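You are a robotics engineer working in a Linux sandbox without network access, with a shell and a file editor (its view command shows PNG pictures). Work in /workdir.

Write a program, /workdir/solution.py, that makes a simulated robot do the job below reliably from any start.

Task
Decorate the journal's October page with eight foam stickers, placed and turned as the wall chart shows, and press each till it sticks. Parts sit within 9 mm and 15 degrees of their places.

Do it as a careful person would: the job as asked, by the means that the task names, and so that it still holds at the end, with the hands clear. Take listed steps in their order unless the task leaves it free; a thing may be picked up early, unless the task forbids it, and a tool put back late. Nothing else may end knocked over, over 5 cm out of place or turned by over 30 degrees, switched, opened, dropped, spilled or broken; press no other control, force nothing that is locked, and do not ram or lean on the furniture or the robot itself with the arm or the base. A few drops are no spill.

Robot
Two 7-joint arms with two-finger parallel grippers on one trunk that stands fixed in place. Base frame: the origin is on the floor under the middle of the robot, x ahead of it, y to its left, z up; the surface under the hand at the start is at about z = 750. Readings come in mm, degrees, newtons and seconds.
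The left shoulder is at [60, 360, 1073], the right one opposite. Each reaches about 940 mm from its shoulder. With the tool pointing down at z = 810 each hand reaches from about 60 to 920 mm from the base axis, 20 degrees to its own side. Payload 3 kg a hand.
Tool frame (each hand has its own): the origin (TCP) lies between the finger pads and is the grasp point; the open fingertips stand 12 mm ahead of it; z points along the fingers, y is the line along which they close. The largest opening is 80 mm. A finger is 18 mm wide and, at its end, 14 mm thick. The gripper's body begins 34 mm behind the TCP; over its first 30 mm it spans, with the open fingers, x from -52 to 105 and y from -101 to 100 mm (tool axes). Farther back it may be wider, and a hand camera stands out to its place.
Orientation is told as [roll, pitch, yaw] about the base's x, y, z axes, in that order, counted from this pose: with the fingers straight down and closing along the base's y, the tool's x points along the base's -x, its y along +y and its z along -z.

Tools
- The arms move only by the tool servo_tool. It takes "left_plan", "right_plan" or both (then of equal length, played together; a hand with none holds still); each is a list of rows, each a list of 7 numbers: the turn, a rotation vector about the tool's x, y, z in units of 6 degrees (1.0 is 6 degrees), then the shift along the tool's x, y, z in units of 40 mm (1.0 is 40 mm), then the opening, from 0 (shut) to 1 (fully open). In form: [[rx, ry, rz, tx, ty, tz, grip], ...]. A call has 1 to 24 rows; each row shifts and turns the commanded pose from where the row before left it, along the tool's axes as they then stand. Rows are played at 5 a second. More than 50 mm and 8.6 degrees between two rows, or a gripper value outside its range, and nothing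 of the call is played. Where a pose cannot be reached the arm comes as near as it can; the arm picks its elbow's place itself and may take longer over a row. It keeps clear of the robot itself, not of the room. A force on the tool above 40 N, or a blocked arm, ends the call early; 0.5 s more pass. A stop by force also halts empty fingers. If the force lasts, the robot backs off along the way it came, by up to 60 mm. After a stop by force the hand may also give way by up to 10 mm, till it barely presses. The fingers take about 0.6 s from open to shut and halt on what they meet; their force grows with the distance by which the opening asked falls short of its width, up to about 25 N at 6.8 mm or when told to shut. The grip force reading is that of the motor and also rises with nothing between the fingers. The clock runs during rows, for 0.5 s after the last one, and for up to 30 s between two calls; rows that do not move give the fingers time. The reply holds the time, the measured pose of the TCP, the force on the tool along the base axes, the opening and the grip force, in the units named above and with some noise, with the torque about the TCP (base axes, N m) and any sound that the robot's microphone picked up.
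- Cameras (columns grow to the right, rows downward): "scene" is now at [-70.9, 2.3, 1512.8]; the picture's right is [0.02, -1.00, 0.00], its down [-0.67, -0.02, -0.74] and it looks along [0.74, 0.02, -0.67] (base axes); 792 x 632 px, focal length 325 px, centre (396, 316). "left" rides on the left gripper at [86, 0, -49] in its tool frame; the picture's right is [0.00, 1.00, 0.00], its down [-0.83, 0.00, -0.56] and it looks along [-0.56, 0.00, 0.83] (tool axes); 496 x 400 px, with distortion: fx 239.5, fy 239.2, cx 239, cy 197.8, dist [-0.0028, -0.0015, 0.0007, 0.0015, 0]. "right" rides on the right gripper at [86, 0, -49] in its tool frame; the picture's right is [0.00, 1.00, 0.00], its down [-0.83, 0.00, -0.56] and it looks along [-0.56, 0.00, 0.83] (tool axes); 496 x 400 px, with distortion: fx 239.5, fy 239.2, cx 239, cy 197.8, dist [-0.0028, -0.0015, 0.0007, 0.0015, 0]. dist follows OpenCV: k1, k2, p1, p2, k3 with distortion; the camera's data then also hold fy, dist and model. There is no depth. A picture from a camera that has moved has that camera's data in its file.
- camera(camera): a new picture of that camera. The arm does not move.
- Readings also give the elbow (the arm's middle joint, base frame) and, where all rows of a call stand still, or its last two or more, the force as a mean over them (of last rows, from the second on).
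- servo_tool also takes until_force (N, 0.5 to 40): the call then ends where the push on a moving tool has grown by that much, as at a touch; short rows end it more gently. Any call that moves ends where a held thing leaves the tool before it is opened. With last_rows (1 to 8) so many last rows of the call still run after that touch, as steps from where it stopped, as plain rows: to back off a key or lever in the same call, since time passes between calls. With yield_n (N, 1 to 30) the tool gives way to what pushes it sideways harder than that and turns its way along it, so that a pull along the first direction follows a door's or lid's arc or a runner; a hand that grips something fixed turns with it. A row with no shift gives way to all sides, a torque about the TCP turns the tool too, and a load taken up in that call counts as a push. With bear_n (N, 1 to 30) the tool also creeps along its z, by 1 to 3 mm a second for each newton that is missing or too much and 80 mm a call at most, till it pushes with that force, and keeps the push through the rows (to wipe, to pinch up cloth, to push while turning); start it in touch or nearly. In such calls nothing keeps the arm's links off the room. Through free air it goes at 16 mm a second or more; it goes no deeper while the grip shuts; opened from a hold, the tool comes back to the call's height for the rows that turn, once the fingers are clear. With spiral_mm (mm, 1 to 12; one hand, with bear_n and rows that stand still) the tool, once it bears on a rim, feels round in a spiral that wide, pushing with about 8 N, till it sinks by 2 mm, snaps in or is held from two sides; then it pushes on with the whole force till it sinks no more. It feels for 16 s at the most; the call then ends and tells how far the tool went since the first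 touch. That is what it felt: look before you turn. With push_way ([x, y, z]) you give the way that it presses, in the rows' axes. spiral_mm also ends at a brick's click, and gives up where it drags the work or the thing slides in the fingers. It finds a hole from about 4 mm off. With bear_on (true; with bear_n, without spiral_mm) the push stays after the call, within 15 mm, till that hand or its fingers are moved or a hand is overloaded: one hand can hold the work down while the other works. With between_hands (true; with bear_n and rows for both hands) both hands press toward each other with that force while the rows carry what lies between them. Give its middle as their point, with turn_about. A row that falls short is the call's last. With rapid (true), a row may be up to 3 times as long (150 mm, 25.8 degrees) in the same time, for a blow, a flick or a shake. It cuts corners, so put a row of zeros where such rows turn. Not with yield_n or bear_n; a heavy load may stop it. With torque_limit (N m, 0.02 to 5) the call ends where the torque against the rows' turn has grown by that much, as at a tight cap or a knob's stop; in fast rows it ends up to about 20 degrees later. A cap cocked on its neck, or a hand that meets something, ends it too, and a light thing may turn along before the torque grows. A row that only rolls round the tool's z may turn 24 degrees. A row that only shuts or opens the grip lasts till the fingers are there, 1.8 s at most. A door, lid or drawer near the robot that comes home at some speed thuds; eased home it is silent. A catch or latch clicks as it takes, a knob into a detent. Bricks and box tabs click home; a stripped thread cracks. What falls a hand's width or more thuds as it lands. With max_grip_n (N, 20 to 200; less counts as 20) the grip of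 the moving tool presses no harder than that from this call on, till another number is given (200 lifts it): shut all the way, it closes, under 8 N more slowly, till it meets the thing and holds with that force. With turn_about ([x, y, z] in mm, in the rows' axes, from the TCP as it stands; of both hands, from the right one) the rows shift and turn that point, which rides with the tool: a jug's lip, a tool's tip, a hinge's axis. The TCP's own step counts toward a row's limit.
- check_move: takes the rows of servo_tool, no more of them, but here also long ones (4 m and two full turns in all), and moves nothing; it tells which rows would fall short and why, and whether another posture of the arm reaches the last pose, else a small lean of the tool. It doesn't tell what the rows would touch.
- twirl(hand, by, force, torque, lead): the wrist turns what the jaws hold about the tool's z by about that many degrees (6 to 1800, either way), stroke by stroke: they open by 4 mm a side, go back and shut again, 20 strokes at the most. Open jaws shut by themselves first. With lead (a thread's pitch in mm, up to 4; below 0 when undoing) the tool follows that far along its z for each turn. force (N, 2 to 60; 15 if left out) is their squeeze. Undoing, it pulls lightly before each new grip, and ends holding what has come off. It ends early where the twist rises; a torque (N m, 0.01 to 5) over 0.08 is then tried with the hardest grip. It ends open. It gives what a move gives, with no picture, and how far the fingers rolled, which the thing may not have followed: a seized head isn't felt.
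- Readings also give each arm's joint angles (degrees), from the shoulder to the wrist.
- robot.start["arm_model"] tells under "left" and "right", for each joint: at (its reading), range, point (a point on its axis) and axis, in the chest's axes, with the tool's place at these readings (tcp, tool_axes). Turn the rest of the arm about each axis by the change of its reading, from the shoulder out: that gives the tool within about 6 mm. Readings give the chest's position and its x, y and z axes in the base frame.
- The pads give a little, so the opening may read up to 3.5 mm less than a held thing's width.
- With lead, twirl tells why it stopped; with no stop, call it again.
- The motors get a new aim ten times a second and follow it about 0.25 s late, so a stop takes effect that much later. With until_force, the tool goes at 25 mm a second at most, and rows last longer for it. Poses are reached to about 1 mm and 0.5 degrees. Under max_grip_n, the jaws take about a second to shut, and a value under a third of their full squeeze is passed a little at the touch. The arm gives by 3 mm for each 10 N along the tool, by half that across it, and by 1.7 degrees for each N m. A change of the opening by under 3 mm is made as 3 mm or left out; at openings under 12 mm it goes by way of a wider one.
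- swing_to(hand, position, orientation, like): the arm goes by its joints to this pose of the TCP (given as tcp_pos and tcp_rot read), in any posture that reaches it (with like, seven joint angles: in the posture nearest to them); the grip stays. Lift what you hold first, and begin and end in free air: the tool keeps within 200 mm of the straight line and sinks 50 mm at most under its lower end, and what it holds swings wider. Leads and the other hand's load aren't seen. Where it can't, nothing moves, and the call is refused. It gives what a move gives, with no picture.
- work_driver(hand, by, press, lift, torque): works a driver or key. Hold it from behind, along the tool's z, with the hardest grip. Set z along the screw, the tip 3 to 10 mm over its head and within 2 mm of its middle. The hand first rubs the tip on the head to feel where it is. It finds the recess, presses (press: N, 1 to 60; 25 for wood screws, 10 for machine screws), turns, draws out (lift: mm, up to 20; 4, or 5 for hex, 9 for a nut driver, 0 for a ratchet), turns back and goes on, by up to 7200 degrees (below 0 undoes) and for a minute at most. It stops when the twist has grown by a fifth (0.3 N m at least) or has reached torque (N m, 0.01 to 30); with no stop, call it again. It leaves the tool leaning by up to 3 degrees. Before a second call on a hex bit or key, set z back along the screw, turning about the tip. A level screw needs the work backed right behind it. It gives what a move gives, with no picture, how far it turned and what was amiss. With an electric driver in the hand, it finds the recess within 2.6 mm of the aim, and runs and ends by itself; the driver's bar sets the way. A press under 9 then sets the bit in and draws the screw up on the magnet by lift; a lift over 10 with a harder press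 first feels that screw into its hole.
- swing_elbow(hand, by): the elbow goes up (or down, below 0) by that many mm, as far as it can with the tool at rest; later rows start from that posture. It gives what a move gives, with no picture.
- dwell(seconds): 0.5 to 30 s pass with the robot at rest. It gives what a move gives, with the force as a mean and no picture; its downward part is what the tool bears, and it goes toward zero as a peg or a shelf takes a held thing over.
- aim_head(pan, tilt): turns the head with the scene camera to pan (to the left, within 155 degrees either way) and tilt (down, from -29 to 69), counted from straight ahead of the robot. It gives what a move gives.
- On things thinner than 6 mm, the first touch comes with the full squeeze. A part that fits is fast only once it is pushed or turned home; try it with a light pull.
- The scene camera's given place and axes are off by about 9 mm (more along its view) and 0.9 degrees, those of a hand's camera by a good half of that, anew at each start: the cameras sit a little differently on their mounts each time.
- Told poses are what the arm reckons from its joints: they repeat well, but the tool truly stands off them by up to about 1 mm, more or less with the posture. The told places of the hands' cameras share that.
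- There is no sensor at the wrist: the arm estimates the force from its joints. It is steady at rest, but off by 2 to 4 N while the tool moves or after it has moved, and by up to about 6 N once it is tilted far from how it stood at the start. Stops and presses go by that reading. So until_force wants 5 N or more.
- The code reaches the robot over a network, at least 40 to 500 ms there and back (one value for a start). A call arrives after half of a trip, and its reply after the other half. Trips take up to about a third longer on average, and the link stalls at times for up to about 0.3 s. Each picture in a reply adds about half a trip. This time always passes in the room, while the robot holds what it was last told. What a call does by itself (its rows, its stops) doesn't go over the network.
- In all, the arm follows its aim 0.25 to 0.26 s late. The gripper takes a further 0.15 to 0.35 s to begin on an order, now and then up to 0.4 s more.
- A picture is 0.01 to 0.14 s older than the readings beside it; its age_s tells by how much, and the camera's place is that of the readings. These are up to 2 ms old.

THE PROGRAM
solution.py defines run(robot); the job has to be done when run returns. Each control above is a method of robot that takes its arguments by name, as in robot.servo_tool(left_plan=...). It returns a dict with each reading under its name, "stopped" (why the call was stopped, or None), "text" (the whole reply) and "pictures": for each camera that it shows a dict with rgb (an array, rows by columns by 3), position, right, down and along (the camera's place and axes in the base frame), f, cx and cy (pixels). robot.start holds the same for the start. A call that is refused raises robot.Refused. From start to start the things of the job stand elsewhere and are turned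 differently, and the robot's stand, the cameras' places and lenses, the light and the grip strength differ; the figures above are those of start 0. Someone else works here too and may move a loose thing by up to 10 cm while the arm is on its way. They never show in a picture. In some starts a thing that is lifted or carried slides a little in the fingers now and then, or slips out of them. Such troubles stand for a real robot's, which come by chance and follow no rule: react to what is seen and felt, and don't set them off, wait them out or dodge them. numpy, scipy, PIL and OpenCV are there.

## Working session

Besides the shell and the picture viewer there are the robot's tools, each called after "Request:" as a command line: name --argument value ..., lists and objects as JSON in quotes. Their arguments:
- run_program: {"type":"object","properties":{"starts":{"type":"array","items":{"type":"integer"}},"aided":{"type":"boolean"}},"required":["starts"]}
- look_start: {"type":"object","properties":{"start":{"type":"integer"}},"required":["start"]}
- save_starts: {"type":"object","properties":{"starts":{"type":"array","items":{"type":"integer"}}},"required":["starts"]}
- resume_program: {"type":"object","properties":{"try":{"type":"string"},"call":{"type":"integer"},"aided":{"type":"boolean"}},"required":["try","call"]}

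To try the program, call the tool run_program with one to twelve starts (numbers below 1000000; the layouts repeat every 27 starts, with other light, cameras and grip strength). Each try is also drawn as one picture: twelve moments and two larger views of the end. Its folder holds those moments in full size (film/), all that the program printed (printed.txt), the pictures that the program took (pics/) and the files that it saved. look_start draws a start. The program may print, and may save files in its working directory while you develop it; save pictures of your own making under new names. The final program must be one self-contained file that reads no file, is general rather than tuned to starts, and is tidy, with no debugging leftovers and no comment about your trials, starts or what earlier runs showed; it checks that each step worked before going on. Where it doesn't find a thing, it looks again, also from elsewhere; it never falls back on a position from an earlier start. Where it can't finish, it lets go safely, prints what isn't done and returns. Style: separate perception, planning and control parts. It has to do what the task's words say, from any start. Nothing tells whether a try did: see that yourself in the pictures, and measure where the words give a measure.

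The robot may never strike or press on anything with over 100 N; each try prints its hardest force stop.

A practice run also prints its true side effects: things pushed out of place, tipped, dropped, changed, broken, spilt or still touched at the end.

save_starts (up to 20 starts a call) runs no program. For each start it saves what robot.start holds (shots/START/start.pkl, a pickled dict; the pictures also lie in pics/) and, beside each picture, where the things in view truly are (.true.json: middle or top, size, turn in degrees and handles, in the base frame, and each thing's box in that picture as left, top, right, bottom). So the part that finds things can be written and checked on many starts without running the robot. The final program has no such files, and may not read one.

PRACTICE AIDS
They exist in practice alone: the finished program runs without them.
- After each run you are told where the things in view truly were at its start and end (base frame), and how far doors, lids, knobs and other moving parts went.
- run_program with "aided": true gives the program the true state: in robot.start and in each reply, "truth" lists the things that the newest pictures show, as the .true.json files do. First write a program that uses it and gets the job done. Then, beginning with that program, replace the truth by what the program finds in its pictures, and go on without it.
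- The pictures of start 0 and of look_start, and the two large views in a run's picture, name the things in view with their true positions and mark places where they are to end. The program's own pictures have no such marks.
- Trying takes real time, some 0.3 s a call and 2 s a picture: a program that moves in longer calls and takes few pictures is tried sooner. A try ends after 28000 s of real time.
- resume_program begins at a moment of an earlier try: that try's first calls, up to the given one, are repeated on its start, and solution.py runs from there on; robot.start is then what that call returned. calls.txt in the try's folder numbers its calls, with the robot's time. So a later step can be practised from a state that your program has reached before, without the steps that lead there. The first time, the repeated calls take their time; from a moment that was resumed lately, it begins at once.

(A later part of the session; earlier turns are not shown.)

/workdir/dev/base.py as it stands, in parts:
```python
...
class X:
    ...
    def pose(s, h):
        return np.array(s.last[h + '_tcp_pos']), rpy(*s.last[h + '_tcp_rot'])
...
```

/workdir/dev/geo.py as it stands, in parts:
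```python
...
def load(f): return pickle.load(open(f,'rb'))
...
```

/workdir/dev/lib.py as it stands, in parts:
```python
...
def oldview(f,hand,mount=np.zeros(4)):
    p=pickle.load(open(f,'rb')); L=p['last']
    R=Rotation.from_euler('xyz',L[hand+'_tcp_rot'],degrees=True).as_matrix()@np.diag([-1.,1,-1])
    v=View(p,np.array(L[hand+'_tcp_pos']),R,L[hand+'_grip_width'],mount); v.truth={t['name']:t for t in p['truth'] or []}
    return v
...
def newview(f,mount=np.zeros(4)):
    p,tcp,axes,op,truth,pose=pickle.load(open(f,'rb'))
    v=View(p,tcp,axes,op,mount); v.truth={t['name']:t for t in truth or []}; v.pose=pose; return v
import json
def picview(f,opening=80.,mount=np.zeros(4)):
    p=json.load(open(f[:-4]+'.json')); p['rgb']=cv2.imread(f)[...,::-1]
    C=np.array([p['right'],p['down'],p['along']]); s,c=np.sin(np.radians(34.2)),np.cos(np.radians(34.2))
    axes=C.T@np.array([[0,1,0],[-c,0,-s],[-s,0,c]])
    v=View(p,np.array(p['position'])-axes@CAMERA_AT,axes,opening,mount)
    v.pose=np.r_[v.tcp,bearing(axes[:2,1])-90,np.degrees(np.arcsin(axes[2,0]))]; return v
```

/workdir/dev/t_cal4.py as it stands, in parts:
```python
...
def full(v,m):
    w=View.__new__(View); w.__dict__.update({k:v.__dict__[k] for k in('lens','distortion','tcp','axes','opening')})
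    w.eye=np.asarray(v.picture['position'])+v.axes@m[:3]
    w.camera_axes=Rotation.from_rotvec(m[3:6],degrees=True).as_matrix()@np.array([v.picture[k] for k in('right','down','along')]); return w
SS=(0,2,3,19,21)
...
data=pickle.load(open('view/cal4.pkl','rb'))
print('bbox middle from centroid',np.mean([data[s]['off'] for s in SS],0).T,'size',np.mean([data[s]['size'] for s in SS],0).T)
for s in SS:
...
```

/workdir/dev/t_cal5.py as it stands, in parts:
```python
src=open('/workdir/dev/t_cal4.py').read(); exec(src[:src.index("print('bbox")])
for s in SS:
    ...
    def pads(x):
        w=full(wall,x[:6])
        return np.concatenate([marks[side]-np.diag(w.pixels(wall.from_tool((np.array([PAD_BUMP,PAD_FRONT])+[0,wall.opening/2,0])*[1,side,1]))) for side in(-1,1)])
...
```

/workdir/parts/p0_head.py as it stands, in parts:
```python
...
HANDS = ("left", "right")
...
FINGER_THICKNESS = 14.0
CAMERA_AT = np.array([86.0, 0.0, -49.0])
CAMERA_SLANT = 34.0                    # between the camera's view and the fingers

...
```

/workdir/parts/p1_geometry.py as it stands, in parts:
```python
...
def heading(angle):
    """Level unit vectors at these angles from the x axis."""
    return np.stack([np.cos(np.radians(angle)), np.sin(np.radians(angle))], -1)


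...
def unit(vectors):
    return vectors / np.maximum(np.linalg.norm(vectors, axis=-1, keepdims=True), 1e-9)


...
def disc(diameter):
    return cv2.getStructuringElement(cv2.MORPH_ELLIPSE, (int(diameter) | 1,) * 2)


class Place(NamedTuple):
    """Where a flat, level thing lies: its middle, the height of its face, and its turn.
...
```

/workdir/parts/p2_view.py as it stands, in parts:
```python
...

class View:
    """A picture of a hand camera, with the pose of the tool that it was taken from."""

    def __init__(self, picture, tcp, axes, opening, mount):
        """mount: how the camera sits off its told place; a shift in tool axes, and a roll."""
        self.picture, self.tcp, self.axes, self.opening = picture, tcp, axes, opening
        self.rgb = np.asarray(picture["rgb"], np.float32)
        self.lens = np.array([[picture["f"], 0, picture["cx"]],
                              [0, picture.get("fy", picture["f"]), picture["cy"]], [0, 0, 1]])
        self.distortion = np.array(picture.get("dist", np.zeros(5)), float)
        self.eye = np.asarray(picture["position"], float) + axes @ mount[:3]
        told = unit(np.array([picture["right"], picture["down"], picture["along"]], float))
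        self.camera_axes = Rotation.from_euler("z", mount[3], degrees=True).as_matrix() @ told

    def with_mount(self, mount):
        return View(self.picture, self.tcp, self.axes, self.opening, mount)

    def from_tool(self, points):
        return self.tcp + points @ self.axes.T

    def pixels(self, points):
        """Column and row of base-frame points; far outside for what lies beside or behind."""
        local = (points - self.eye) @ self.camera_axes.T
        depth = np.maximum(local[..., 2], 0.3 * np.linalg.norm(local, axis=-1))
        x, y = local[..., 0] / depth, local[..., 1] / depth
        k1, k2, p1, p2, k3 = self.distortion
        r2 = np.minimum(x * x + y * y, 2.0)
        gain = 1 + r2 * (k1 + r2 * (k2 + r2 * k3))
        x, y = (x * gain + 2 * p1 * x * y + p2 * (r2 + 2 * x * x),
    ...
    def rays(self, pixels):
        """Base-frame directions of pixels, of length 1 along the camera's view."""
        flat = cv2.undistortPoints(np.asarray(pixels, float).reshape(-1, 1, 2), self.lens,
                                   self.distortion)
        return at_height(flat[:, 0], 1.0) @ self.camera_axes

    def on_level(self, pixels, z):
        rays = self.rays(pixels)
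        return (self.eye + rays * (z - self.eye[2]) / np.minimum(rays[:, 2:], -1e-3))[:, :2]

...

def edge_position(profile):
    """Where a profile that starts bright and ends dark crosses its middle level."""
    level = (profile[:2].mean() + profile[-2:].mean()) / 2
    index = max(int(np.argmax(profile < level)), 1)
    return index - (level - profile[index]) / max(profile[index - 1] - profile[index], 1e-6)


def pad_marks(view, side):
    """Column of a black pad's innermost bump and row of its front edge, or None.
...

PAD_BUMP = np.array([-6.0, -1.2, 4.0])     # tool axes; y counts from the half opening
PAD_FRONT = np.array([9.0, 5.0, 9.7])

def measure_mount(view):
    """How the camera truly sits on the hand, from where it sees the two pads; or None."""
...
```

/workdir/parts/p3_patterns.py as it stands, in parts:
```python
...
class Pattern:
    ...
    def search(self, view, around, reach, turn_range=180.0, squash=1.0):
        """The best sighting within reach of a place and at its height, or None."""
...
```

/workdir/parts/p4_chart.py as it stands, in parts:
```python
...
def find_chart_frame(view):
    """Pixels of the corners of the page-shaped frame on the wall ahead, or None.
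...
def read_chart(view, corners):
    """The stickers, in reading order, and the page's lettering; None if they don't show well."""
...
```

```bash
cd /workdir && cat > /tmp/a.py <<'E'
exec(open('/workdir/dev/lib.py').read())
rows=[]
for s in (0,44,5):
    row=[]
    for h in HANDS:
        f=[f for f in sorted(glob.glob(f'runs/015_start{s}/pics/*_{h}.png')) if '000_' not in f][0]
        v=picview(f); im=np.ascontiguousarray(v.picture['rgb'][...,::-1])
        big=cv2.resize(im,None,fx=3,fy=3,interpolation=cv2.INTER_CUBIC)
        parts=[]
        for side in(-1,1):
            c,r=pad_marks(v,side); print(s,h,f,side,round(c,1),round(r,1))
            C,R=int(c*3+1),int(r*3+1)
            b=np.uint8(255*(big/255.)**0.6); cv2.line(b,(C,R+10),(C,R+30),(0,0,255),1); cv2.line(b,(C-20,R),(C+20,R),(0,0,255),1)
            parts.append(b[R-40:R+210,C-150+side*80:C+150+side*80])
        row+=parts
    rows.append(np.hstack(row))
cv2.imwrite('view/pads.png',np.vstack(rows))
E
python3 /tmp/a.py
```

```text
0 left runs/015_start0/pics/005_left.png -1 141.7 280.8
0 left runs/015_start0/pics/005_left.png 1 331.4 281.0
0 right runs/015_start0/pics/029_right.png -1 145.1 297.1
0 right runs/015_start0/pics/029_right.png 1 341.9 295.0
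44 left runs/015_start44/pics/007_left.png -1 126.1 290.3
44 left runs/015_start44/pics/007_left.png 1 332.7 291.1
44 right runs/015_start44/pics/033_right.png -1 144.3 272.5
44 right runs/015_start44/pics/033_right.png 1 337.3 273.5
5 left runs/015_start5/pics/005_left.png -1 139.3 287.4
5 left runs/015_start5/pics/005_left.png 1 327.6 286.0
5 right runs/015_start5/pics/030_right.png -1 145.8 281.3
5 right runs/015_start5/pics/030_right.png 1 343.8 279.2
```

View /workdir/view/pads.png

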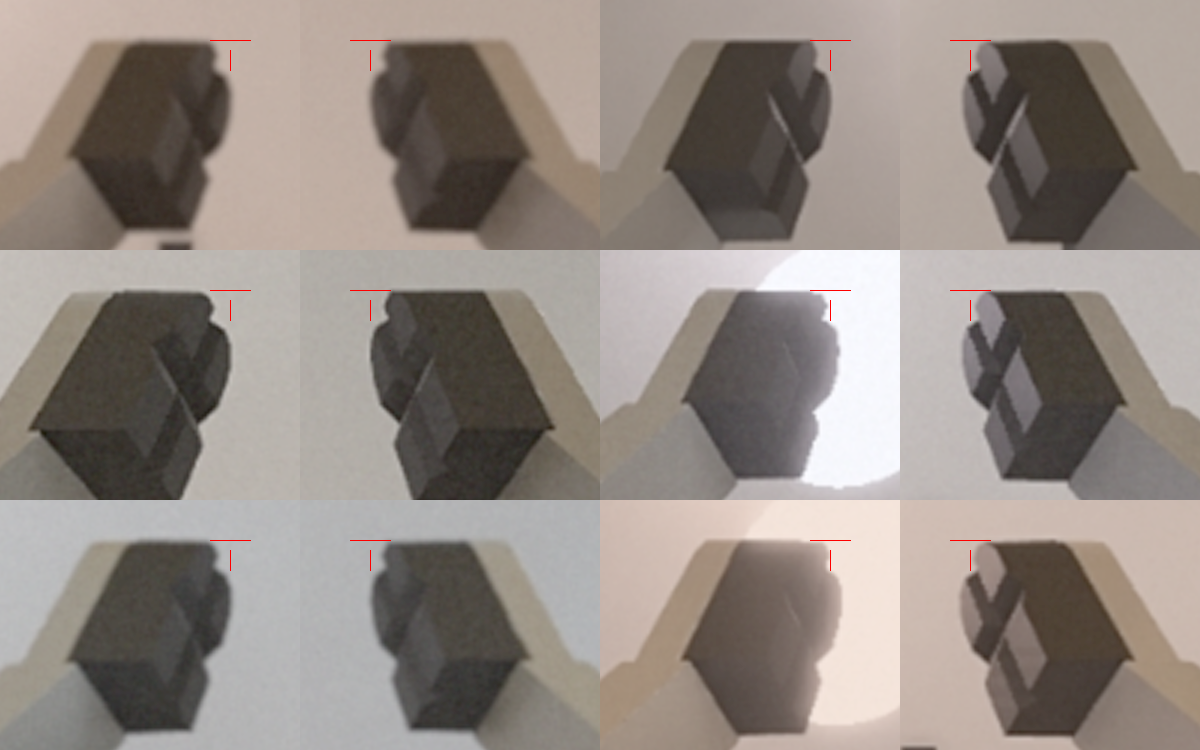

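```bash
cd /workdir && python3 - <<'E'
import re
s=open('parts/p2_view.py').read()
a=s.index('def edge_position'); b=s.index('PAD_BUMP =')
new='''def first_edge(profile):
    """Where a profile that starts on a light ground first drops, to a fraction of a pixel."""
    drops = np.maximum(-np.diff(np.log(profile + 10.0)), 0.0)
    peak = int(np.argmax(drops > 0.4 * drops.max()))
    while peak + 1 < len(drops) and drops[peak + 1] > drops[peak]:
        peak += 1
    around = np.arange(max(peak - 2, 0), min(peak + 2, len(drops)))
    return np.average(around + 0.5, weights=np.maximum(-np.diff(profile)[around], 1e-6))


def pad_marks(view, side):
    """Column of a black pad's innermost bump and row of its front edge, or None.

    The fingers must be open and seen against something evenly light.
    """
    grey = cv2.GaussianBlur(view.rgb.mean(2), (0, 0), 0.6)
    middle = view.pixels(view.from_tool(np.array([0.0, side * (view.opening / 2 + 3), 2.0])))
    left, top = np.maximum(np.round(middle - 55).astype(int), 0)
    window = grey[top:top + 110, left:left + 110]
    black, light = np.percentile(window, [4, 70])
    dark = (window < black + 0.3 * (light - black)).astype(np.uint8)
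    count, labels, stats, _ = cv2.connectedComponentsWithStats(
        cv2.morphologyEx(dark, cv2.MORPH_OPEN, disc(7)))
    if light < 2 * black or count < 2:
        return None
    rows, columns = np.nonzero(labels == 1 + np.argmax(stats[1:, cv2.CC_STAT_AREA]))
    rows, columns = rows + top, columns + left
    if not 1000 < len(rows) < 5000:
        return None
    front, start = rows.min(), side * (np.min(side * columns) - 12)
    across = grey[front + 14:front + 30, start + side * np.arange(20)]
    bump = np.sort([first_edge(profile) for profile in across])[2:8].mean()
    front_column = int(np.median(columns[rows <= front + 2]))
    along = grey[front - 8:front + 6, front_column - 4:front_column + 5].mean(1)
    ground = np.r_[across[:, :4].ravel(), along[:3]]
    if np.ptp(ground) > 0.2 * ground.mean():
        return None
    return start + side * bump, front - 8 + first_edge(along)


'''
open('parts/p2_view.py','w').write(s[:a]+new+s[b:])
E
cat > /tmp/a.py <<'E'
exec(open('/workdir/dev/lib.py').read())
V=[]
for s in (0,2,3,19,21):
    for n in ('wallL','wallL2','chart','wallR'): V.append((s,n,newview(f'runs/011_start{s}/{n}.pkl')))
for s in (0,44,5):
    for h in HANDS:
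        for f in [f for f in sorted(glob.glob(f'runs/015_start{s}/pics/*_{h}.png')) if '000_' not in f][:4]:
            v=picview(f)
            if v.pose[4]<-40: V.append((s,h+f[-13:-10],v))
for s,n,v in V:
    m=[pad_marks(v,side) for side in(-1,1)]
    g=v.rgb.mean(2)
    print(s,n,np.int32(v.tcp),[None if x is None else np.round(x,1).tolist() for x in m],measure_mount(v))
E
python3 /tmp/a.py
```

```text
0 wallL [ 680  250 1100] [[141.7, 280.9], [331.5, 281.0]] [ 3.65  0.46 -0.25 -0.05]
0 wallL2 [ 739  149 1109] [[141.7, 280.9], [331.4, 281.0]] [ 3.7   0.27 -0.34 -0.08]
0 chart [ 887  262 1116] [[141.7, 280.9], [331.4, 281.0]] [ 3.76 -0.03  0.01 -0.03]
0 wallR [ 680 -249 1100] [[145.1, 297.1], [339.1, 295.0]] [ 5.33  0.01  3.77 -0.5 ]
2 wallL [ 680  249 1099] [[131.0, 278.3], [316.5, 281.4]] [ 4.92  5.78 -0.94  0.77]
2 wallL2 [ 740  149 1110] [[131.0, 278.3], [316.5, 281.4]] [ 4.81  5.59 -1.26  0.79]
2 chart [ 888  162 1115] [[131.0, 278.4], [316.5, 281.4]] [ 5.29  5.41 -1.2   0.76]
2 wallR [ 680 -249 1100] [[146.7, 272.3], [339.3, 271.7]] [-0.96 -0.89 -2.67 -0.13]
3 wallL [ 680  250 1100] [[126.3, 296.4], [338.0, 297.7]] [0.16 3.4  9.16 0.24]
3 wallL2 [ 741  150 1110] [[126.3, 296.4], [338.0, 297.6]] [-0.03  3.13  9.25  0.29]
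3 chart [ 888  163 1116] [[126.3, 296.4], [338.0, 297.6]] [0.28 3.23 9.27 0.29]
3 wallR [ 680 -249 1099] [[141.6, 266.7], [325.2, 268.9]] [ 1.35  1.35 -6.13  0.56]
19 wallL [ 680  249 1099] [[145.2, 284.1], [340.1, 285.3]] [ 2.75 -2.41  1.97  0.3 ]
19 wallL2 [ 739  150 1109] [[145.2, 284.1], [340.1, 285.3]] [ 2.59 -2.23  1.85  0.27]
19 chart [ 887  213 1115] [[145.2, 284.1], [340.0, 285.3]] [ 2.65 -2.22  2.13  0.27]
19 wallR [ 679 -250 1100] [[145.2, 279.5], [326.5, 278.5]] [ 5.8   2.33 -4.33 -0.31]
21 wallL [ 680  249 1100] [[143.7, 279.6], [341.0, 282.3]] [ 1.28 -1.84  1.44  0.51]
21 wallL2 [ 740  150 1109] [[143.7, 279.6], [341.0, 282.3]] [ 1.38 -1.73  1.67  0.5 ]
21 chart [ 887  312 1116] [[143.8, 279.3], [341.0, 282.3]] [ 1.12 -1.94  1.42  0.63]
21 wallR [ 679 -249 1100] [[141.0, 276.9], [333.0, 275.6]] [ 0.03  1.38 -0.85 -0.39]
0 left/00 [ 680  251 1100] [[141.7, 280.9], [331.5, 281.0]] [ 2.99  1.12 -0.77 -0.03]
0 left/00 [ 680  251 1100] [[141.5, 280.9], [331.5, 281.0]] [ 2.91  1.16 -0.72 -0.04]
0 left/01 [ 749  253 1113] [[141.5, 280.9], [331.4, 281.0]] [ 2.95  1.18 -0.75 -0.03]
0 left/01 [ 876  264 1108] [[141.5, 280.8], [331.4, 281.0]] [ 2.94  1.16 -0.75 -0.02]
0 right029 [ 680 -250 1099] [[145.1, 297.1], [339.1, 295.0]] [ 5.94 -0.59  3.87 -0.57]
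44 left/00 [ 679  249 1100] [[126.1, 290.2], [332.8, 291.0]] [-0.98  3.6   6.29  0.13]
44 left/00 [ 679  250 1100] [[126.1, 290.2], [332.8, 291.1]] [-0.99  3.6   6.3   0.13]
44 left/01 [ 747  238 1113] [[126.1, 290.2], [332.8, 291.0]] [-0.99  3.61  6.3   0.12]
44 left/01 [ 881  164 1111] [[126.1, 290.2], [332.8, 291.0]] [-0.99  3.61  6.3   0.11]
44 right033 [ 680 -250 1099] [None, [334.2, 273.5]] None
5 left/00 [ 681  249 1101] [[139.2, 287.6], [327.8, 286.0]] [ 5.37  2.81  0.16 -0.48]
5 left/00 [ 681  249 1100] [[139.1, 287.6], [327.8, 286.0]] [ 5.36  2.81  0.17 -0.48]
5 left/01 [ 749  237 1113] [[139.2, 287.6], [327.8, 286.0]] [ 5.36  2.8   0.17 -0.47]
5 left/01 [ 874  159 1113] [[139.1, 287.7], [327.8, 286.0]] [ 5.35  2.83  0.18 -0.5 ]
5 right030 [ 679 -249 1099] [[149.4, 281.0], [340.3, 279.1]] [ 2.26 -1.83 -0.62 -0.52]
```

```bash
cd /workdir && cat > dev/t_cal6.py <<'E'
src=open('/workdir/dev/t_cal4.py').read()
exec(src[:src.index("print('bbox")])
W=[]
for s in SS:
    D=data[s]; d=f'runs/011_start{s}/'
    V={n:newview(d+n+'.pkl') for n in [f'calR{i}' for i in range(6)]+['scanR0','wallR']}
    def resR(x):
        return np.concatenate([full(V[n],x[:6]).pixels(np.r_[x[6+2*j:8+2*j],782])-p for n,j,p in D['obsR']]+[x[3:6]*0.1])
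    x=least_squares(resR,np.r_[np.zeros(6),np.ravel([t['centre'][:2] for t in D['T']])]).x
    W.append((V['wallR'],full(V['wallR'],x[:6]),x[:6]))
def res(c):
    out=[]
    for wall,w,_ in W:
        for side in(-1,1):
            pts=(np.array([PAD_BUMP+[0,c[0],0],PAD_FRONT+[0,0,c[1]]])+[0,wall.opening/2,0])*[1,side,1]
            out+=list(np.array(pad_marks(wall,side))-np.diag(w.pixels(wall.from_tool(pts))))
    return np.array(out)
c=least_squares(res,[0,0]).x; print(c); print(res(c).reshape(-1,4))
PAD_BUMP=PAD_BUMP+[0,c[0],0]; PAD_FRONT=PAD_FRONT+[0,0,c[1]]; print(PAD_BUMP,PAD_FRONT)
for (wall,w,x),s in zip(W,SS):
    m=measure_mount(wall); v=wall.with_mount(m); e=[]
    for h in (15,35,100):
        P=wall.from_tool(np.array([[0,0,8.+h]])); px=w.pixels(P); r=v.rays(px)[0]; 
        t=((P[0]-v.eye)@wall.axes[:,2])/(r@wall.axes[:,2]); e.append((v.eye+t*r-P[0])@wall.axes[:,:2]*[-1,1])
    print(s,x,m,'err ahead/left',*e)
for s in SS: print(s,measure_mount(newview(f'runs/011_start{s}/wallL.pkl')))
E
python3 dev/t_cal6.py
```

```text
[-0.97  0.21]
[[-2.25 -0.14 -2.19  0.08]
 [-1.35  0.13 -2.04 -0.28]
 [ 1.37  0.48  2.15  1.05]
 [-2.55 -0.74 -2.08 -0.35]
 [-0.59 -0.3  -1.12  0.19]]
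[-6.   -2.17  4.  ] [9.   5.   9.91]
0 [ 3.17 -0.47  4.82 -0.3   0.15 -0.61] [ 3.33  0.02  5.31 -0.49] err ahead/left [0.18 0.83] [0.28 0.85] [0.63 0.91]
2 [-2.46 -2.43  0.36  0.75 -0.39  0.09] [-2.79 -0.86 -1.   -0.13] err ahead/left [-0.29  0.75] [-0.62  0.68] [-1.57  0.45]
3 [-0.88  2.01 -5.53 -0.47 -0.07  0.42] [-0.54  1.31 -4.36  0.55] err ahead/left [-0.21 -0.75] [ 0.07 -0.8 ] [ 0.77 -0.94]
19 [ 4.26  0.8  -2.54  0.07 -0.26 -0.32] [ 3.79  2.28 -2.6  -0.31] err ahead/left [0.33 0.97] [0.32 0.89] [0.25 0.64]
21 [-2.51  0.82  0.1  -0.59 -0.13 -0.46] [-1.84  1.35  0.8  -0.38] err ahead/left [0.28 0.32] [0.44 0.27] [1.05 0.1 ]
0 [ 1.72  0.43  1.4  -0.05]
2 [2.95 5.64 0.74 0.75]
3 [-1.66  3.34 10.57  0.23]
19 [ 0.84 -2.36  3.56  0.29]
21 [-0.57 -1.79  3.03  0.5 ]
```

```bash
cd /workdir && cat > dev/t_cal7.py <<'E'
exec(open('/workdir/dev/lib.py').read())
import re,os
def light(f,mount):
    p=json.load(open(f)); p['rgb']=np.zeros((2,2,3))
    C=np.array([p['right'],p['down'],p['along']]); s,c=np.sin(np.radians(34.2)),np.cos(np.radians(34.2))
    axes=C.T@np.array([[0,1,0],[-c,0,-s],[-s,0,c]])
    return View(p,np.array(p['position'])-axes@CAMERA_AT,axes,80,mount)
def full(v,m):
    w=View.__new__(View); w.__dict__.update(v.__dict__)
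    w.eye=np.asarray(v.picture['position'])+v.axes@m[:3]
    w.camera_axes=Rotation.from_rotvec(m[3:6],degrees=True).as_matrix()@np.array([v.picture[k] for k in('right','down','along')]); return w
for d in sys.argv[1:]:
    L=open(d+'/log.txt').read().split('\n'); M={}; O={h:[] for h in HANDS}
    for l in L:
        m=re.search(r'calibrate (\w+) -> None \[(.*)\]',l)
        if m: M[m[1]]=np.array(m[2].split(),float)
        m=re.search(r'c(\d+)\s+(last_look|locate) .*-> \((\S+) (\S+) (\S+) \S+\) .*TRUE \((\S+) (\S+) (\S+) \S+\) tilt 0',l)
        if not m: continue
        for h in HANDS:
            f=f'{d}/pics/{int(m[1]):03d}_{h}.json'
            if os.path.exists(f):
                v=light(f,M[h]); O[h].append((v,v.pixels(np.array([m[3],m[4],m[5]],float)),np.array([m[6],m[7],m[8]],float)))
    for h in HANDS:
        if len(O[h])<8: continue
        def res(x): return np.concatenate([full(v,x).on_level([p],t[2])[0]+x[6:8]-t[:2] for v,p,t in O[h]]+[x[3:6]*0.3])
        sol=least_squares(res,np.zeros(8),loss='soft_l1'); cov=np.sqrt(np.diag(np.linalg.pinv(sol.jac.T@sol.jac)))*sol.fun.std()
        print(d,h,len(O[h]),'rms %.2f'%sol.fun.std(),sol.x,'+-',cov,'used',M[h])
        f=[f for f in sorted(glob.glob(f'{d}/pics/*_{h}.png')) if '000_' not in f][0]; wall=picview(f); w=full(wall,sol.x); out=[]
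        for side in(-1,1):
            pts=(np.array([PAD_BUMP+[0,-.97,0],PAD_FRONT+[0,0,.21]])+[0,40,0])*[1,side,1]
            mk=pad_marks(wall,side)
            out+=list(np.array(mk or (0,0))-np.diag(w.pixels(wall.from_tool(pts))))
        print('   pad residual',np.array(out))
E
python3 dev/t_cal7.py runs/014_start44 runs/014_start5 runs/015_start0
```

```text
runs/014_start44 left 20 rms 1.81 [-2.78  4.41  7.69 -0.1   0.38  0.15  0.44 -0.33] +- [1.35 1.51 1.36 0.28 0.34 0.25 1.08 0.88] used [-0.6  3.5  7.4  0.1]
   pad residual [ 0.59  0.1   0.71 -0.74]
```

```bash
cd /workdir && cat > /tmp/a.py <<'E'
exec(open('/workdir/dev/lib.py').read())
for s in (0,2,3):
  for n in ['wallL','wallL2','chart','calL0','calL3','calL5','wallR','calR0','calR2','calR5']:
    v=newview(f'runs/011_start{s}/{n}.pkl'); p=v.picture
    C=np.array([p['right'],p['down'],p['along']])@v.axes
    print(s,n,(np.array(p['position'])-v.tcp)@v.axes,'slant %.2f'%np.degrees(np.arctan2(-C[2,0],C[2,2])),np.degrees(C[0,[0,2]]))
import os
for s in (0,1,2,3):
    st=pickle.load(open(f'shots/{s}/start.pkl','rb'))
    for h in HANDS:
        p=st['pictures'][h]; A=Rotation.from_euler('xyz',st[h+'_tcp_rot'],degrees=True).as_matrix()@np.diag([-1.,1,-1]); C=np.array([p['right'],p['down'],p['along']])@A
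        print(s,h,(np.array(p['position'])-st[h+'_tcp_pos'])@A,'slant %.2f'%np.degrees(np.arctan2(-C[2,0],C[2,2])),np.degrees(C[0,[0,2]]),p['f'],p['cx'],p['cy'])
E
python3 /tmp/a.py
```

```text
0 wallL [ 85.37   0.71 -49.47] slant 34.23 [-0.    0.02]
0 wallL2 [ 85.35   0.96 -49.39] slant 34.24 [0.01 0.06]
0 chart [ 85.21   1.13 -49.81] slant 34.18 [ 0.01 -0.01]
0 calL0 [ 86.72   0.96 -49.5 ] slant 34.25 [0.03 0.06]
0 calL3 [ 87.12  -0.12 -49.56] slant 34.26 [ 0.03 -0.01]
0 calL5 [ 85.63   0.6  -50.  ] slant 34.28 [0.06 0.02]
0 wallR [ 86.58  -0.8  -48.95] slant 34.17 [ 0.02 -0.09]
0 calR0 [ 86.41  -0.56 -48.42] slant 34.28 [ 0.1  -0.01]
0 calR2 [ 86.83   0.1  -48.65] slant 34.18 [ 0.06 -0.03]
0 calR5 [ 85.8   -0.68 -48.46] slant 34.27 [0.08 0.04]
2 wallL [ 85.56   0.16 -50.49] slant 34.14 [-0.07 -0.  ]
2 wallL2 [ 85.7    0.36 -50.15] slant 34.15 [-0.08 -0.01]
2 chart [ 85.25   0.56 -50.21] slant 34.16 [-0.07  0.01]
2 calL0 [ 87.13   0.3  -49.3 ] slant 34.20 [ 0.01 -0.07]
2 calL3 [ 86.34  -1.3  -50.08] slant 34.14 [0.02 0.12]
2 calL5 [ 86.8   0.1 -50.1] slant 34.17 [-0.05 -0.11]
2 wallR [ 85.8   -0.38 -48.25] slant 34.13 [-0.08 -0.02]
2 calR0 [ 85.25  -0.45 -48.27] slant 34.18 [-0.02 -0.03]
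2 calR2 [ 86.34  -0.7  -48.55] slant 34.26 [-0.08 -0.09]
2 calR5 [ 85.18  -0.34 -48.94] slant 34.17 [-0.09 -0.08]
3 wallL [ 84.96  -0.83 -49.35] slant 34.22 [-0.07  0.01]
3 wallL2 [ 85.14  -0.74 -49.5 ] slant 34.18 [-0.04 -0.07]
3 chart [ 84.89  -0.89 -49.4 ] slant 34.27 [-0.03 -0.08]
3 calL0 [ 86.32  -0.96 -49.91] slant 34.19 [-0.05 -0.14]
3 calL3 [ 85.32   0.41 -50.08] slant 34.17 [0.01 0.02]
3 calL5 [ 85.93  -0.82 -50.  ] slant 34.24 [-0.01 -0.11]
3 wallR [ 86.11   0.71 -48.8 ] slant 34.19 [-0.04 -0.02]
3 calR0 [ 86.18   1.11 -48.7 ] slant 34.22 [-0.09 -0.09]
3 calR2 [ 85.    -0.15 -48.65] slant 34.30 [-0.06  0.04]
3 calR5 [ 86.09   0.52 -48.59] slant 34.23 [-0.05 -0.06]
0 left [ 86.19   0.75 -49.95] slant 34.21 [0.02 0.  ] 239.5 239.0 197.8
0 right [ 85.9  -0.9 -48.5] slant 34.19 [ 0.02 -0.01] 239.5 239.0 197.8
1 left [ 86.6  -0.6 -49.9] slant 34.20 [0.03 0.01] 239.5 239.0 197.8
1 right [ 85.    0.1 -48.4] slant 34.24 [0.06 0.05] 239.5 239.0 197.8
2 left [ 86.59   0.05 -50.05] slant 34.21 [-0.11 -0.06] 239.5 239.0 197.8
2 right [ 85.3  -0.5 -48.4] slant 34.14 [-0.04 -0.04] 239.5 239.0 197.8
3 left [ 85.61  -0.64 -50.05] slant 34.21 [-0.07 -0.11] 239.5 239.0 197.8
3 right [ 86.3   1.  -48.9] slant 34.22 [-0.09 -0.07] 239.5 239.0 197.8
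```

```bash
cd /workdir && python3 - <<'E'
s=open('parts/p2_view.py').read()
a=s.index('class View:'); b=s.index('    def from_tool')
new='''class View:
    """A picture of a hand camera, with the pose of the tool that it was taken from."""

    def __init__(self, picture, opening, mount):
        """mount: how the camera sits off its told place; a shift in tool axes, and a roll."""
        self.picture, self.opening = picture, opening
        self.rgb = np.asarray(picture["rgb"], np.float32)
        self.lens = np.array([[picture["f"], 0, picture["cx"]],
                              [0, picture.get("fy", picture["f"]), picture["cy"]], [0, 0, 1]])
        self.distortion = np.array(picture.get("dist", np.zeros(5)), float)
        told = unit(np.array([picture["right"], picture["down"], picture["along"]], float))
        cos, sin = heading(CAMERA_SLANT)
        self.axes = told.T @ [[0, 1, 0], [-cos, 0, -sin], [-sin, 0, cos]]
        self.tcp = picture["position"] - self.axes @ CAMERA_AT
        self.eye = self.from_tool(CAMERA_AT + mount[:3])
        self.camera_axes = Rotation.from_euler("z", mount[3], degrees=True).as_matrix() @ told

    def with_mount(self, mount):
        return View(self.picture, self.opening, mount)

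'''
open('parts/p2_view.py','w').write(s[:a]+new+s[b:])
s=open('parts/p0_head.py').read()
s=s.replace('[86.0, 0.0, -49.0]','[86.0, 0.0, -49.2]').replace('CAMERA_SLANT = 34.0 ','CAMERA_SLANT = 34.2 ')
open('parts/p0_head.py','w').write(s)
s=open('dev/lib.py').read()
s=s.replace("v=View(p,np.array(L[hand+'_tcp_pos']),R,L[hand+'_grip_width'],mount)","v=View(p,L[hand+'_grip_width'],mount)").replace("View(p,tcp,axes,op,mount)","View(p,op,mount)").replace("View(p,np.array(p['position'])-axes@CAMERA_AT,axes,opening,mount)","View(p,opening,mount)")
open('dev/lib.py','w').write(s)
E
python3 dev/t_cal6.py
```

```text
[-0.91 -0.43]
[[-0.26  0.11 -0.7   0.08]
 [-0.82  0.88  0.1   0.21]
 [-0.38  0.33  0.6   0.69]
 [-1.04 -0.53 -0.68 -0.24]
 [ 0.38 -1.04 -1.34 -0.44]]
[-6.   -2.11  4.  ] [9.   5.   9.27]
0 [ 3.18 -0.46  4.82 -0.3   0.15 -0.61] [ 3.6  -0.6   5.19 -0.56] err ahead/left [0.07 0.16] [0.14 0.2 ] [0.44 0.3 ]
2 [-2.46 -2.43  0.36  0.75 -0.39  0.09] [-3.24 -1.31 -0.35 -0.2 ] err ahead/left [-0.59  0.24] [-0.76  0.19] [-1.46  0.01]
3 [-0.88  2.   -5.53 -0.48 -0.07  0.42] [-0.72  2.03 -4.34  0.49] err ahead/left [-0.05 -0.06] [ 0.23 -0.09] [ 0.93 -0.2 ]
19 [ 4.26  0.8  -2.54  0.07 -0.26 -0.32] [ 3.9   1.7  -2.6  -0.33] err ahead/left [0.22 0.37] [0.21 0.3 ] [0.14 0.06]
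21 [-2.51  0.82  0.1  -0.59 -0.13 -0.46] [-1.57  1.19  0.28 -0.36] err ahead/left [0.62 0.17] [0.65 0.11] [ 1.06 -0.07]
0 [ 0.74  1.1   0.67 -0.03]
2 [ 2.25  5.74 -0.87  0.7 ]
3 [-3.06  2.42  9.98  0.2 ]
19 [-0.23 -1.5   3.03  0.23]
21 [-2.27 -1.66  2.88  0.57]
```

```bash
cd /workdir && grep -v -E "note_page|feel_down \[[0-9. ]+ -90|plan \[| transfer | lay " runs/015_start44/log.txt | sed -e 's/  */ /g' | cut -c1-210 | tail -42
```

```text
 0.0 c0 prepare
 11.5 c5 calibrate left -> None [-0.8 3. 7.4 0.1]
 40.4 c27 calibrate right -> None [-0.9 -0.4 -2.2 0.1]
 70.5 c41 locate donut -> (694.5 -124.9 782.0 -0.7) off [247.78 0.96] TRUE (695.2 -124.8 782.0 -1.0) tilt 0 err(hand axes) [-0.7 -0.1] 0
 70.5 c41 pick left donut <x-2.0 y2.2 yaw306 t-8 d0.0 o29.2 w29.2 s0 c0.7>
 87.3 c48 last_look left donut [7.00 12.00] -> (693.5 -124.0 782.0 1.6) TRUE (695.2 -124.8 782.0 -1.0) tilt 0 err(hand axes) [-1.7 -0.9] 3
 92.3 c51 feel_down [ 691.4 -121.8 791.1 -52.4 -8. ] 4.50 -> True left pose [ 690.8 -121.3 791.4 -52.6 -7.7] F [-1. -0.3 1.3] open 38.1 asked 38.2 sq 0.1 elbow [ 366 246 1093]
 94.5 c52 grip 29.23 -> True left pose [ 690.8 -121.3 791.5 -52.6 -7.7] F [-1.3 0.3 1. ] open 24.1 asked 22.2 sq 4.9 elbow [ 366 246 1093]
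 105.6 c58 grip_as_held left donut <x-2.0 y2.2 yaw306 t-8 d0.0 o29.2 w29.2 s0 c0.7> -> <x-2.0 y2.2 yaw306 t-8 d0.0 o29.2 w29.2 s0 c0.7> TRUE (685.2 123.2 776.0 -1.0) tilt 1 err(hand axes) [-6.3 -0.2] -52
 109.4 c60 feel_down [681.2 127.8 770.1 -53.7 -8. ] 4.50 -> True left pose [681.4 127.8 770.3 -53.5 -8. ] F [-0.4 -1.5 1.3] open 24.1 asked 22.2 sq 4.9 elbow [ 361 443 1168]
 118.5 c65 locate donut -> (683.4 124.6 761.0 -1.1) off [1.00 1.37] TRUE (685.2 122.2 761.0 -1.0) tilt 0 err(hand axes) [-3. -0.] -0
 229.3 c132 locate cupcake -> (696.7 -235.0 782.0 -20.2) off [450.61 19.89] TRUE (694.5 -236.6 782.0 -20.0) tilt 0 err(hand axes) [-2.3 -1.6] -0
 229.3 c132 pick right cupcake <x0.4 y0.1 yaw108 t0 d0.0 o30.3 w30.3 s0 c0.1>
 244.8 c138 last_look right cupcake [7.00 12.00] -> (694.4 -237.2 782.0 -20.3) TRUE (694.5 -236.6 782.0 -20.0) tilt 0 err(hand axes) [-0.6 0.1] -0
 249.8 c141 feel_down [ 694.8 -237.2 790. 87.7 0. ] 4.50 -> False right pose [ 694.8 -237. 784.8 87.5 -0.2] F [ 0.6 -0.7 1.7] open 39.4 asked 39.3 sq 0.0 elbow [ 342 -496 1166]
 253.5 c143 grip 30.27 -> True right pose [ 694.5 -236.7 789.7 87.5 -0.2] F [0.3 0.3 0.3] open 25.5 asked 23.3 sq 4.7 elbow [ 340 -497 1170]
 264.6 c149 grip_as_held right cupcake <x0.4 y0.1 yaw108 t0 d0.0 o30.3 w30.3 s0 c0.1> -> <x0.2 y-0.2 yaw107 t0 d0.0 o30.3 w30.3 s0 c0.1> TRUE (524.0 177.2 777.0 -1.0) tilt 0 err(hand axes) [-0.3 0. ] 108
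 268.4 c151 feel_down [524.2 176. 769. 106.4 0. ] 4.50 -> True right pose [524. 175.4 769.1 106.6 0. ] F [0.8 2.6 3.1] open 25.5 asked 23.3 sq 4.6 elbow [ 363 -248 1118]
 276.3 c156 locate cupcake -> (524.0 173.3 761.0 -1.2) off [2.43 0.47] TRUE (524.0 175.2 761.0 -1.0) tilt 0 err(hand axes) [-1.8 0.6] -0
 370.2 c211 let_go
 383.2 c217 locate cheesecake -> (758.1 -180.4 782.0 -0.5) off [394.38 0.26] TRUE (755.6 -181.4 782.0 0.0) tilt 0 err(hand axes) [-2.6 -1. ] -1
 383.2 c217 pick right cheesecake <x-0.6 y1.4 yaw126 t0 d0.0 o21.5 w21.4 s0 c0.5>
 401.3 c224 last_look right cheesecake [7.00 12.00] -> (756.3 -182.7 782.0 -0.4) TRUE (755.6 -181.4 782.0 0.0) tilt 0 err(hand axes) [-1.5 0.1] -0
 406.3 c227 feel_down [ 755.8 -181.2 790. 125.6 0. ] 4.50 -> False right pose [ 756. -180. 786.5 125.8 -0.1] F [0.7 0.3 2. ] open 30.6 asked 30.5 sq 0.0 elbow [ 374 -444 1103]
 409.9 c229 grip 21.44 -> True right pose [ 756.1 -181.3 789.9 124.9 -0.1] F [0.1 0.3 1.6] open 22.8 asked 14.4 sq 17.8 elbow [ 373 -445 1105]
 410.8 c230 STOP stopped in row 2 (right hand): the force on the tool passed its limit right pose [ 755.8 -181. 790.3 124.8 -0.2] F [0.5 0.2 2.4] open 18.0 asked 14.4 sq 7.5 elbow [ 374 -444 1105]
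 421.8 c235 grip_as_held right cheesecake <x-0.6 y1.4 yaw126 t0 d0.0 o21.5 w21.4 s0 c0.5> -> <x-1.6 y2.4 yaw116 t0 d0.0 o21.5 w21.4 s0 c0.5> TRUE (522.5 131.6 776.0 7.0) tilt 0 err(hand axes) [0.9 0.4] 119
 425.7 c237 feel_down [520.5 133.1 769. 115.7 0. ] 4.50 -> True right pose [520.9 132.5 769.3 115.9 0.3] F [2.7 0.3 2.7] open 17.3 asked 14.4 sq 7.3 elbow [ 378 -297 1115]
 434.0 c242 locate cheesecake -> (522.9 129.1 761.0 -3.0) off [1.23 2.34] TRUE (522.6 131.6 761.0 -3.0) tilt 0 err(hand axes) [-2.4 0.7] 0
 544.5 c307 locate strawberry -> (698.0 -187.6 782.0 6.7) off [393.11 7.58] TRUE (695.8 -190.3 782.0 7.0) tilt 0 err(hand axes) [-2.9 -2.1] -0
 544.5 c307 pick right strawberry <x0.2 y4.5 yaw90 t0 d0.0 o30.9 w31.0 s0 c0.7>
 559.9 c313 last_look right strawberry [7.00 12.00] -> (696.0 -190.2 782.0 7.0) TRUE (695.8 -190.3 782.0 7.0) tilt 0 err(hand axes) [ 0.1 -0.3] 0
 566.1 c317 feel_down [ 695.7 -185.7 790. 97. 0. ] 4.50 -> False right pose [ 695.8 -185.2 786. 97.2 0.1] F [0.2 1.2 1.8] open 40.1 asked 39.9 sq 0.2 elbow [ 356 -489 1121]
 571.8 c320 grip 30.96 -> True right pose [ 695.7 -185.8 790.1 97.2 0.1] F [-0.8 1.8 0.7] open 23.5 asked 20.8 sq 8.0 elbow [ 355 -491 1123]
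 578.6 c323 STOP stopped in row 2 (right hand): the held thing left the tool; the comma right pose [475.7 2.1 834.9 92.7 0.1] F [-0.6 -1.1 0.8] open 19.7 asked 20.8 sq 0.0 elbow [ 360 -439 1174]
 578.6 c323 let_go
 586.6 c328 hunt strawberry
 641.2 c356 !! hunt Failure it wasn't found
 641.2 c356 !! locate Failure it wasn't found
 641.2 c356 let_go
 643.7 c357 withdraw
 643.7 c357 let_go
```

```bash
cd /workdir && cat dev/mont.py; ls runs/015_start44/pics | grep png | tail -16 | tr '\n' ' '; ls runs/015_start0/pics | grep png | tail -14 | tr '\n' ' '
```

```text
import sys, pickle, cv2, numpy as np
def load(p):
    if p.endswith('.pkl'): return cv2.cvtColor(pickle.load(open(p,'rb'))['rgb'], cv2.COLOR_RGB2BGR)
    return cv2.imread(p)
out, cols, sc = sys.argv[1], int(sys.argv[2]), float(sys.argv[3])
ims=[]
for p in sys.argv[4:]:
    im=load(p)
    if im.shape[:2]==(400,496): im=im[::-1,::-1]
    im=cv2.resize(im,None,fx=sc,fy=sc,interpolation=cv2.INTER_CUBIC if sc>=1 else cv2.INTER_AREA)
    cv2.putText(im,p.split('/')[-1],(4,14),0,0.45,(0,255,255),1)
    ims.append(im)
H=max(i.shape[0] for i in ims); W=max(i.shape[1] for i in ims)
rows=(len(ims)+cols-1)//cols
g=np.zeros((rows*H,cols*W,3),np.uint8)
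for k,i in enumerate(ims): g[k//cols*H:k//cols*H+i.shape[0],k%cols*W:k%cols*W+i.shape[1]]=i
cv2.imwrite(out,g)
347_left.png 351_left.png 357_right.png 373_right.png 375_right.png 377_right.png 379_right.png 382_right.png 385_right.png 387_right.png 390_right.png 393_right.png 395_right.png 397_right.png 399_right.png 403_right.png 352_left.png 367_left.png 369_left.png 371_left.png 374_left.png 376_left.png 378_left.png 380_left.png 382_left.png 384_left.png 386_left.png 389_left.png 391_left.png 396_right.png 
```

```bash
cd /workdir && python3 dev/mont.py view/m.png 3 0.85 runs/015_start44/pics/{351_left,357_right,373_right,375_right}.png runs/015_start0/pics/{367,369}_left.png
```

```text
(no output)
```

View /workdir/view/m.png

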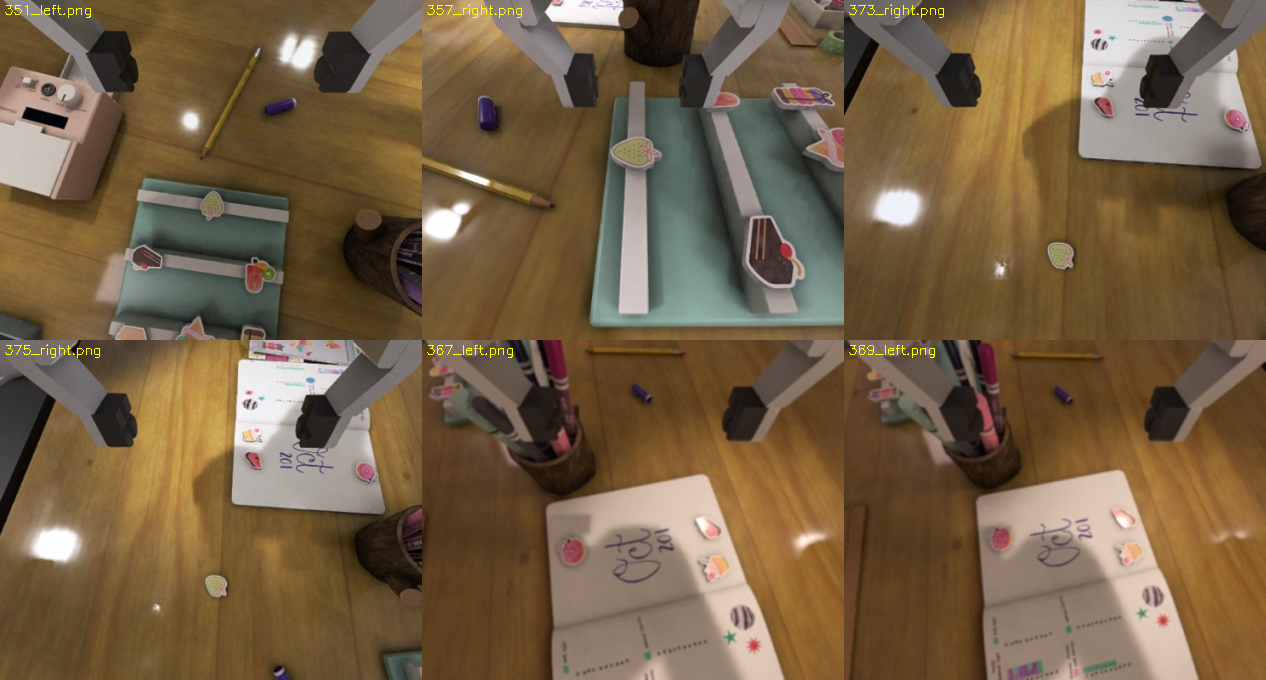

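```bash
cd /workdir && sed -i 's/^PAD_BUMP = np.array(\[-6.0, -1.2, 4.0\])/PAD_BUMP = np.array([-6.0, -2.1, 4.0])/; s/^PAD_FRONT = np.array(\[9.0, 5.0, 9.7\])/PAD_FRONT = np.array([9.0, 5.0, 9.3])/' parts/p2_view.py && cat >> dev/lib.py <<'E'
def run_chart(d):
    """mounts and chart of a run folder"""
    M={}; chart=None
    for h in HANDS:
        for f in [f for f in sorted(glob.glob(f'{d}/pics/*_{h}.png')) if '/000_' not in f][:8]:
            v=picview(f)
            if v.pose[4]>-40: break
            if h not in M:
                m=measure_mount(v)
                if m is not None: M[h]=m
            if h=='left' and v.tcp[0]>800 and chart is None:
                c=find_chart_frame(v); chart=read_chart(v,c) if c is not None else None
        M.setdefault(h,np.zeros(4))
    return M,chart
E
cat > /tmp/a.py <<'E'
exec(open('/workdir/dev/lib.py').read())
d='runs/015_start44'; M,(st,page)=run_chart(d); M['right']=np.array([-.9,-.4,-2.2,.1]); k=st[4]; k.pattern.least_score=0
for n in (373,375,377,379):
    v=picview(f'{d}/pics/{n}_right.png',80,M['right'])
    for z in (754,761,782):
        print(n,z,k.pattern.search(v,Place(476,2,z,0),120),k.pattern.search(v,Place(478,-44,z,-33),10,30))
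E
python3 /tmp/a.py | sed -e 's/np.float64//g' -e 's/\(\.[0-9][0-9]\)[0-9]*/\1/g'
```

```text
373 754 Sighting(place=Place(x=(477.49), y=(-46.05), z=(754.0), turn=(-32.92)), score=0.81) Sighting(place=Place(x=(477.49), y=(-46.05), z=(754.0), turn=(-32.95)), score=0.81)
373 761 Sighting(place=Place(x=(585.17), y=(25.25), z=(761.0), turn=(104.61)), score=0.50) Sighting(place=Place(x=(477.48), y=(-45.68), z=(761.0), turn=(-32.48)), score=0.59)
373 782 Sighting(place=Place(x=(573.06), y=(18.94), z=(782.0), turn=(94.53)), score=0.52) Sighting(place=Place(x=(477.55), y=(-26.56), z=(782.0), turn=(-92.73)), score=0.38)
375 754 Sighting(place=Place(x=(477.46), y=(-46.50), z=(754.0), turn=(-32.79)), score=0.76) Sighting(place=Place(x=(477.46), y=(-46.50), z=(754.0), turn=(-32.75)), score=0.76)
375 761 Sighting(place=Place(x=(583.07), y=(-72.28), z=(761.0), turn=(-100.89)), score=0.49) Sighting(place=Place(x=(477.43), y=(-46.34), z=(761.0), turn=(-32.59)), score=0.60)
375 782 Sighting(place=Place(x=(573.93), y=(-67.97), z=(782.0), turn=(-93.74)), score=0.50) Sighting(place=Place(x=(476.13), y=(-26.62), z=(782.0), turn=(-97.09)), score=0.39)
377 754 Sighting(place=Place(x=(477.44), y=(-46.90), z=(754.0), turn=(-33.05)), score=0.64) Sighting(place=Place(x=(477.44), y=(-46.91), z=(754.0), turn=(-33.09)), score=0.64)
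377 761 Sighting(place=Place(x=(484.51), y=(114.65), z=(761.0), turn=(-11.40)), score=0.48) Sighting(place=Place(x=(477.44), y=(-50.74), z=(761.0), turn=(-33.07)), score=0.50)
377 782 Sighting(place=Place(x=(483.29), y=(89.34), z=(782.0), turn=(-9.82)), score=0.48) Sighting(place=Place(x=(476.73), y=(-41.88), z=(782.0), turn=(-76.45)), score=0.36)
379 754 Sighting(place=Place(x=(527.28), y=(48.65), z=(754.0), turn=(82.75)), score=0.46) None
379 761 Sighting(place=Place(x=(526.37), y=(49.99), z=(761.0), turn=(83.88)), score=0.46) None
379 782 Sighting(place=Place(x=(421.97), y=(28.87), z=(782.0), turn=(70.52)), score=0.47) None
```

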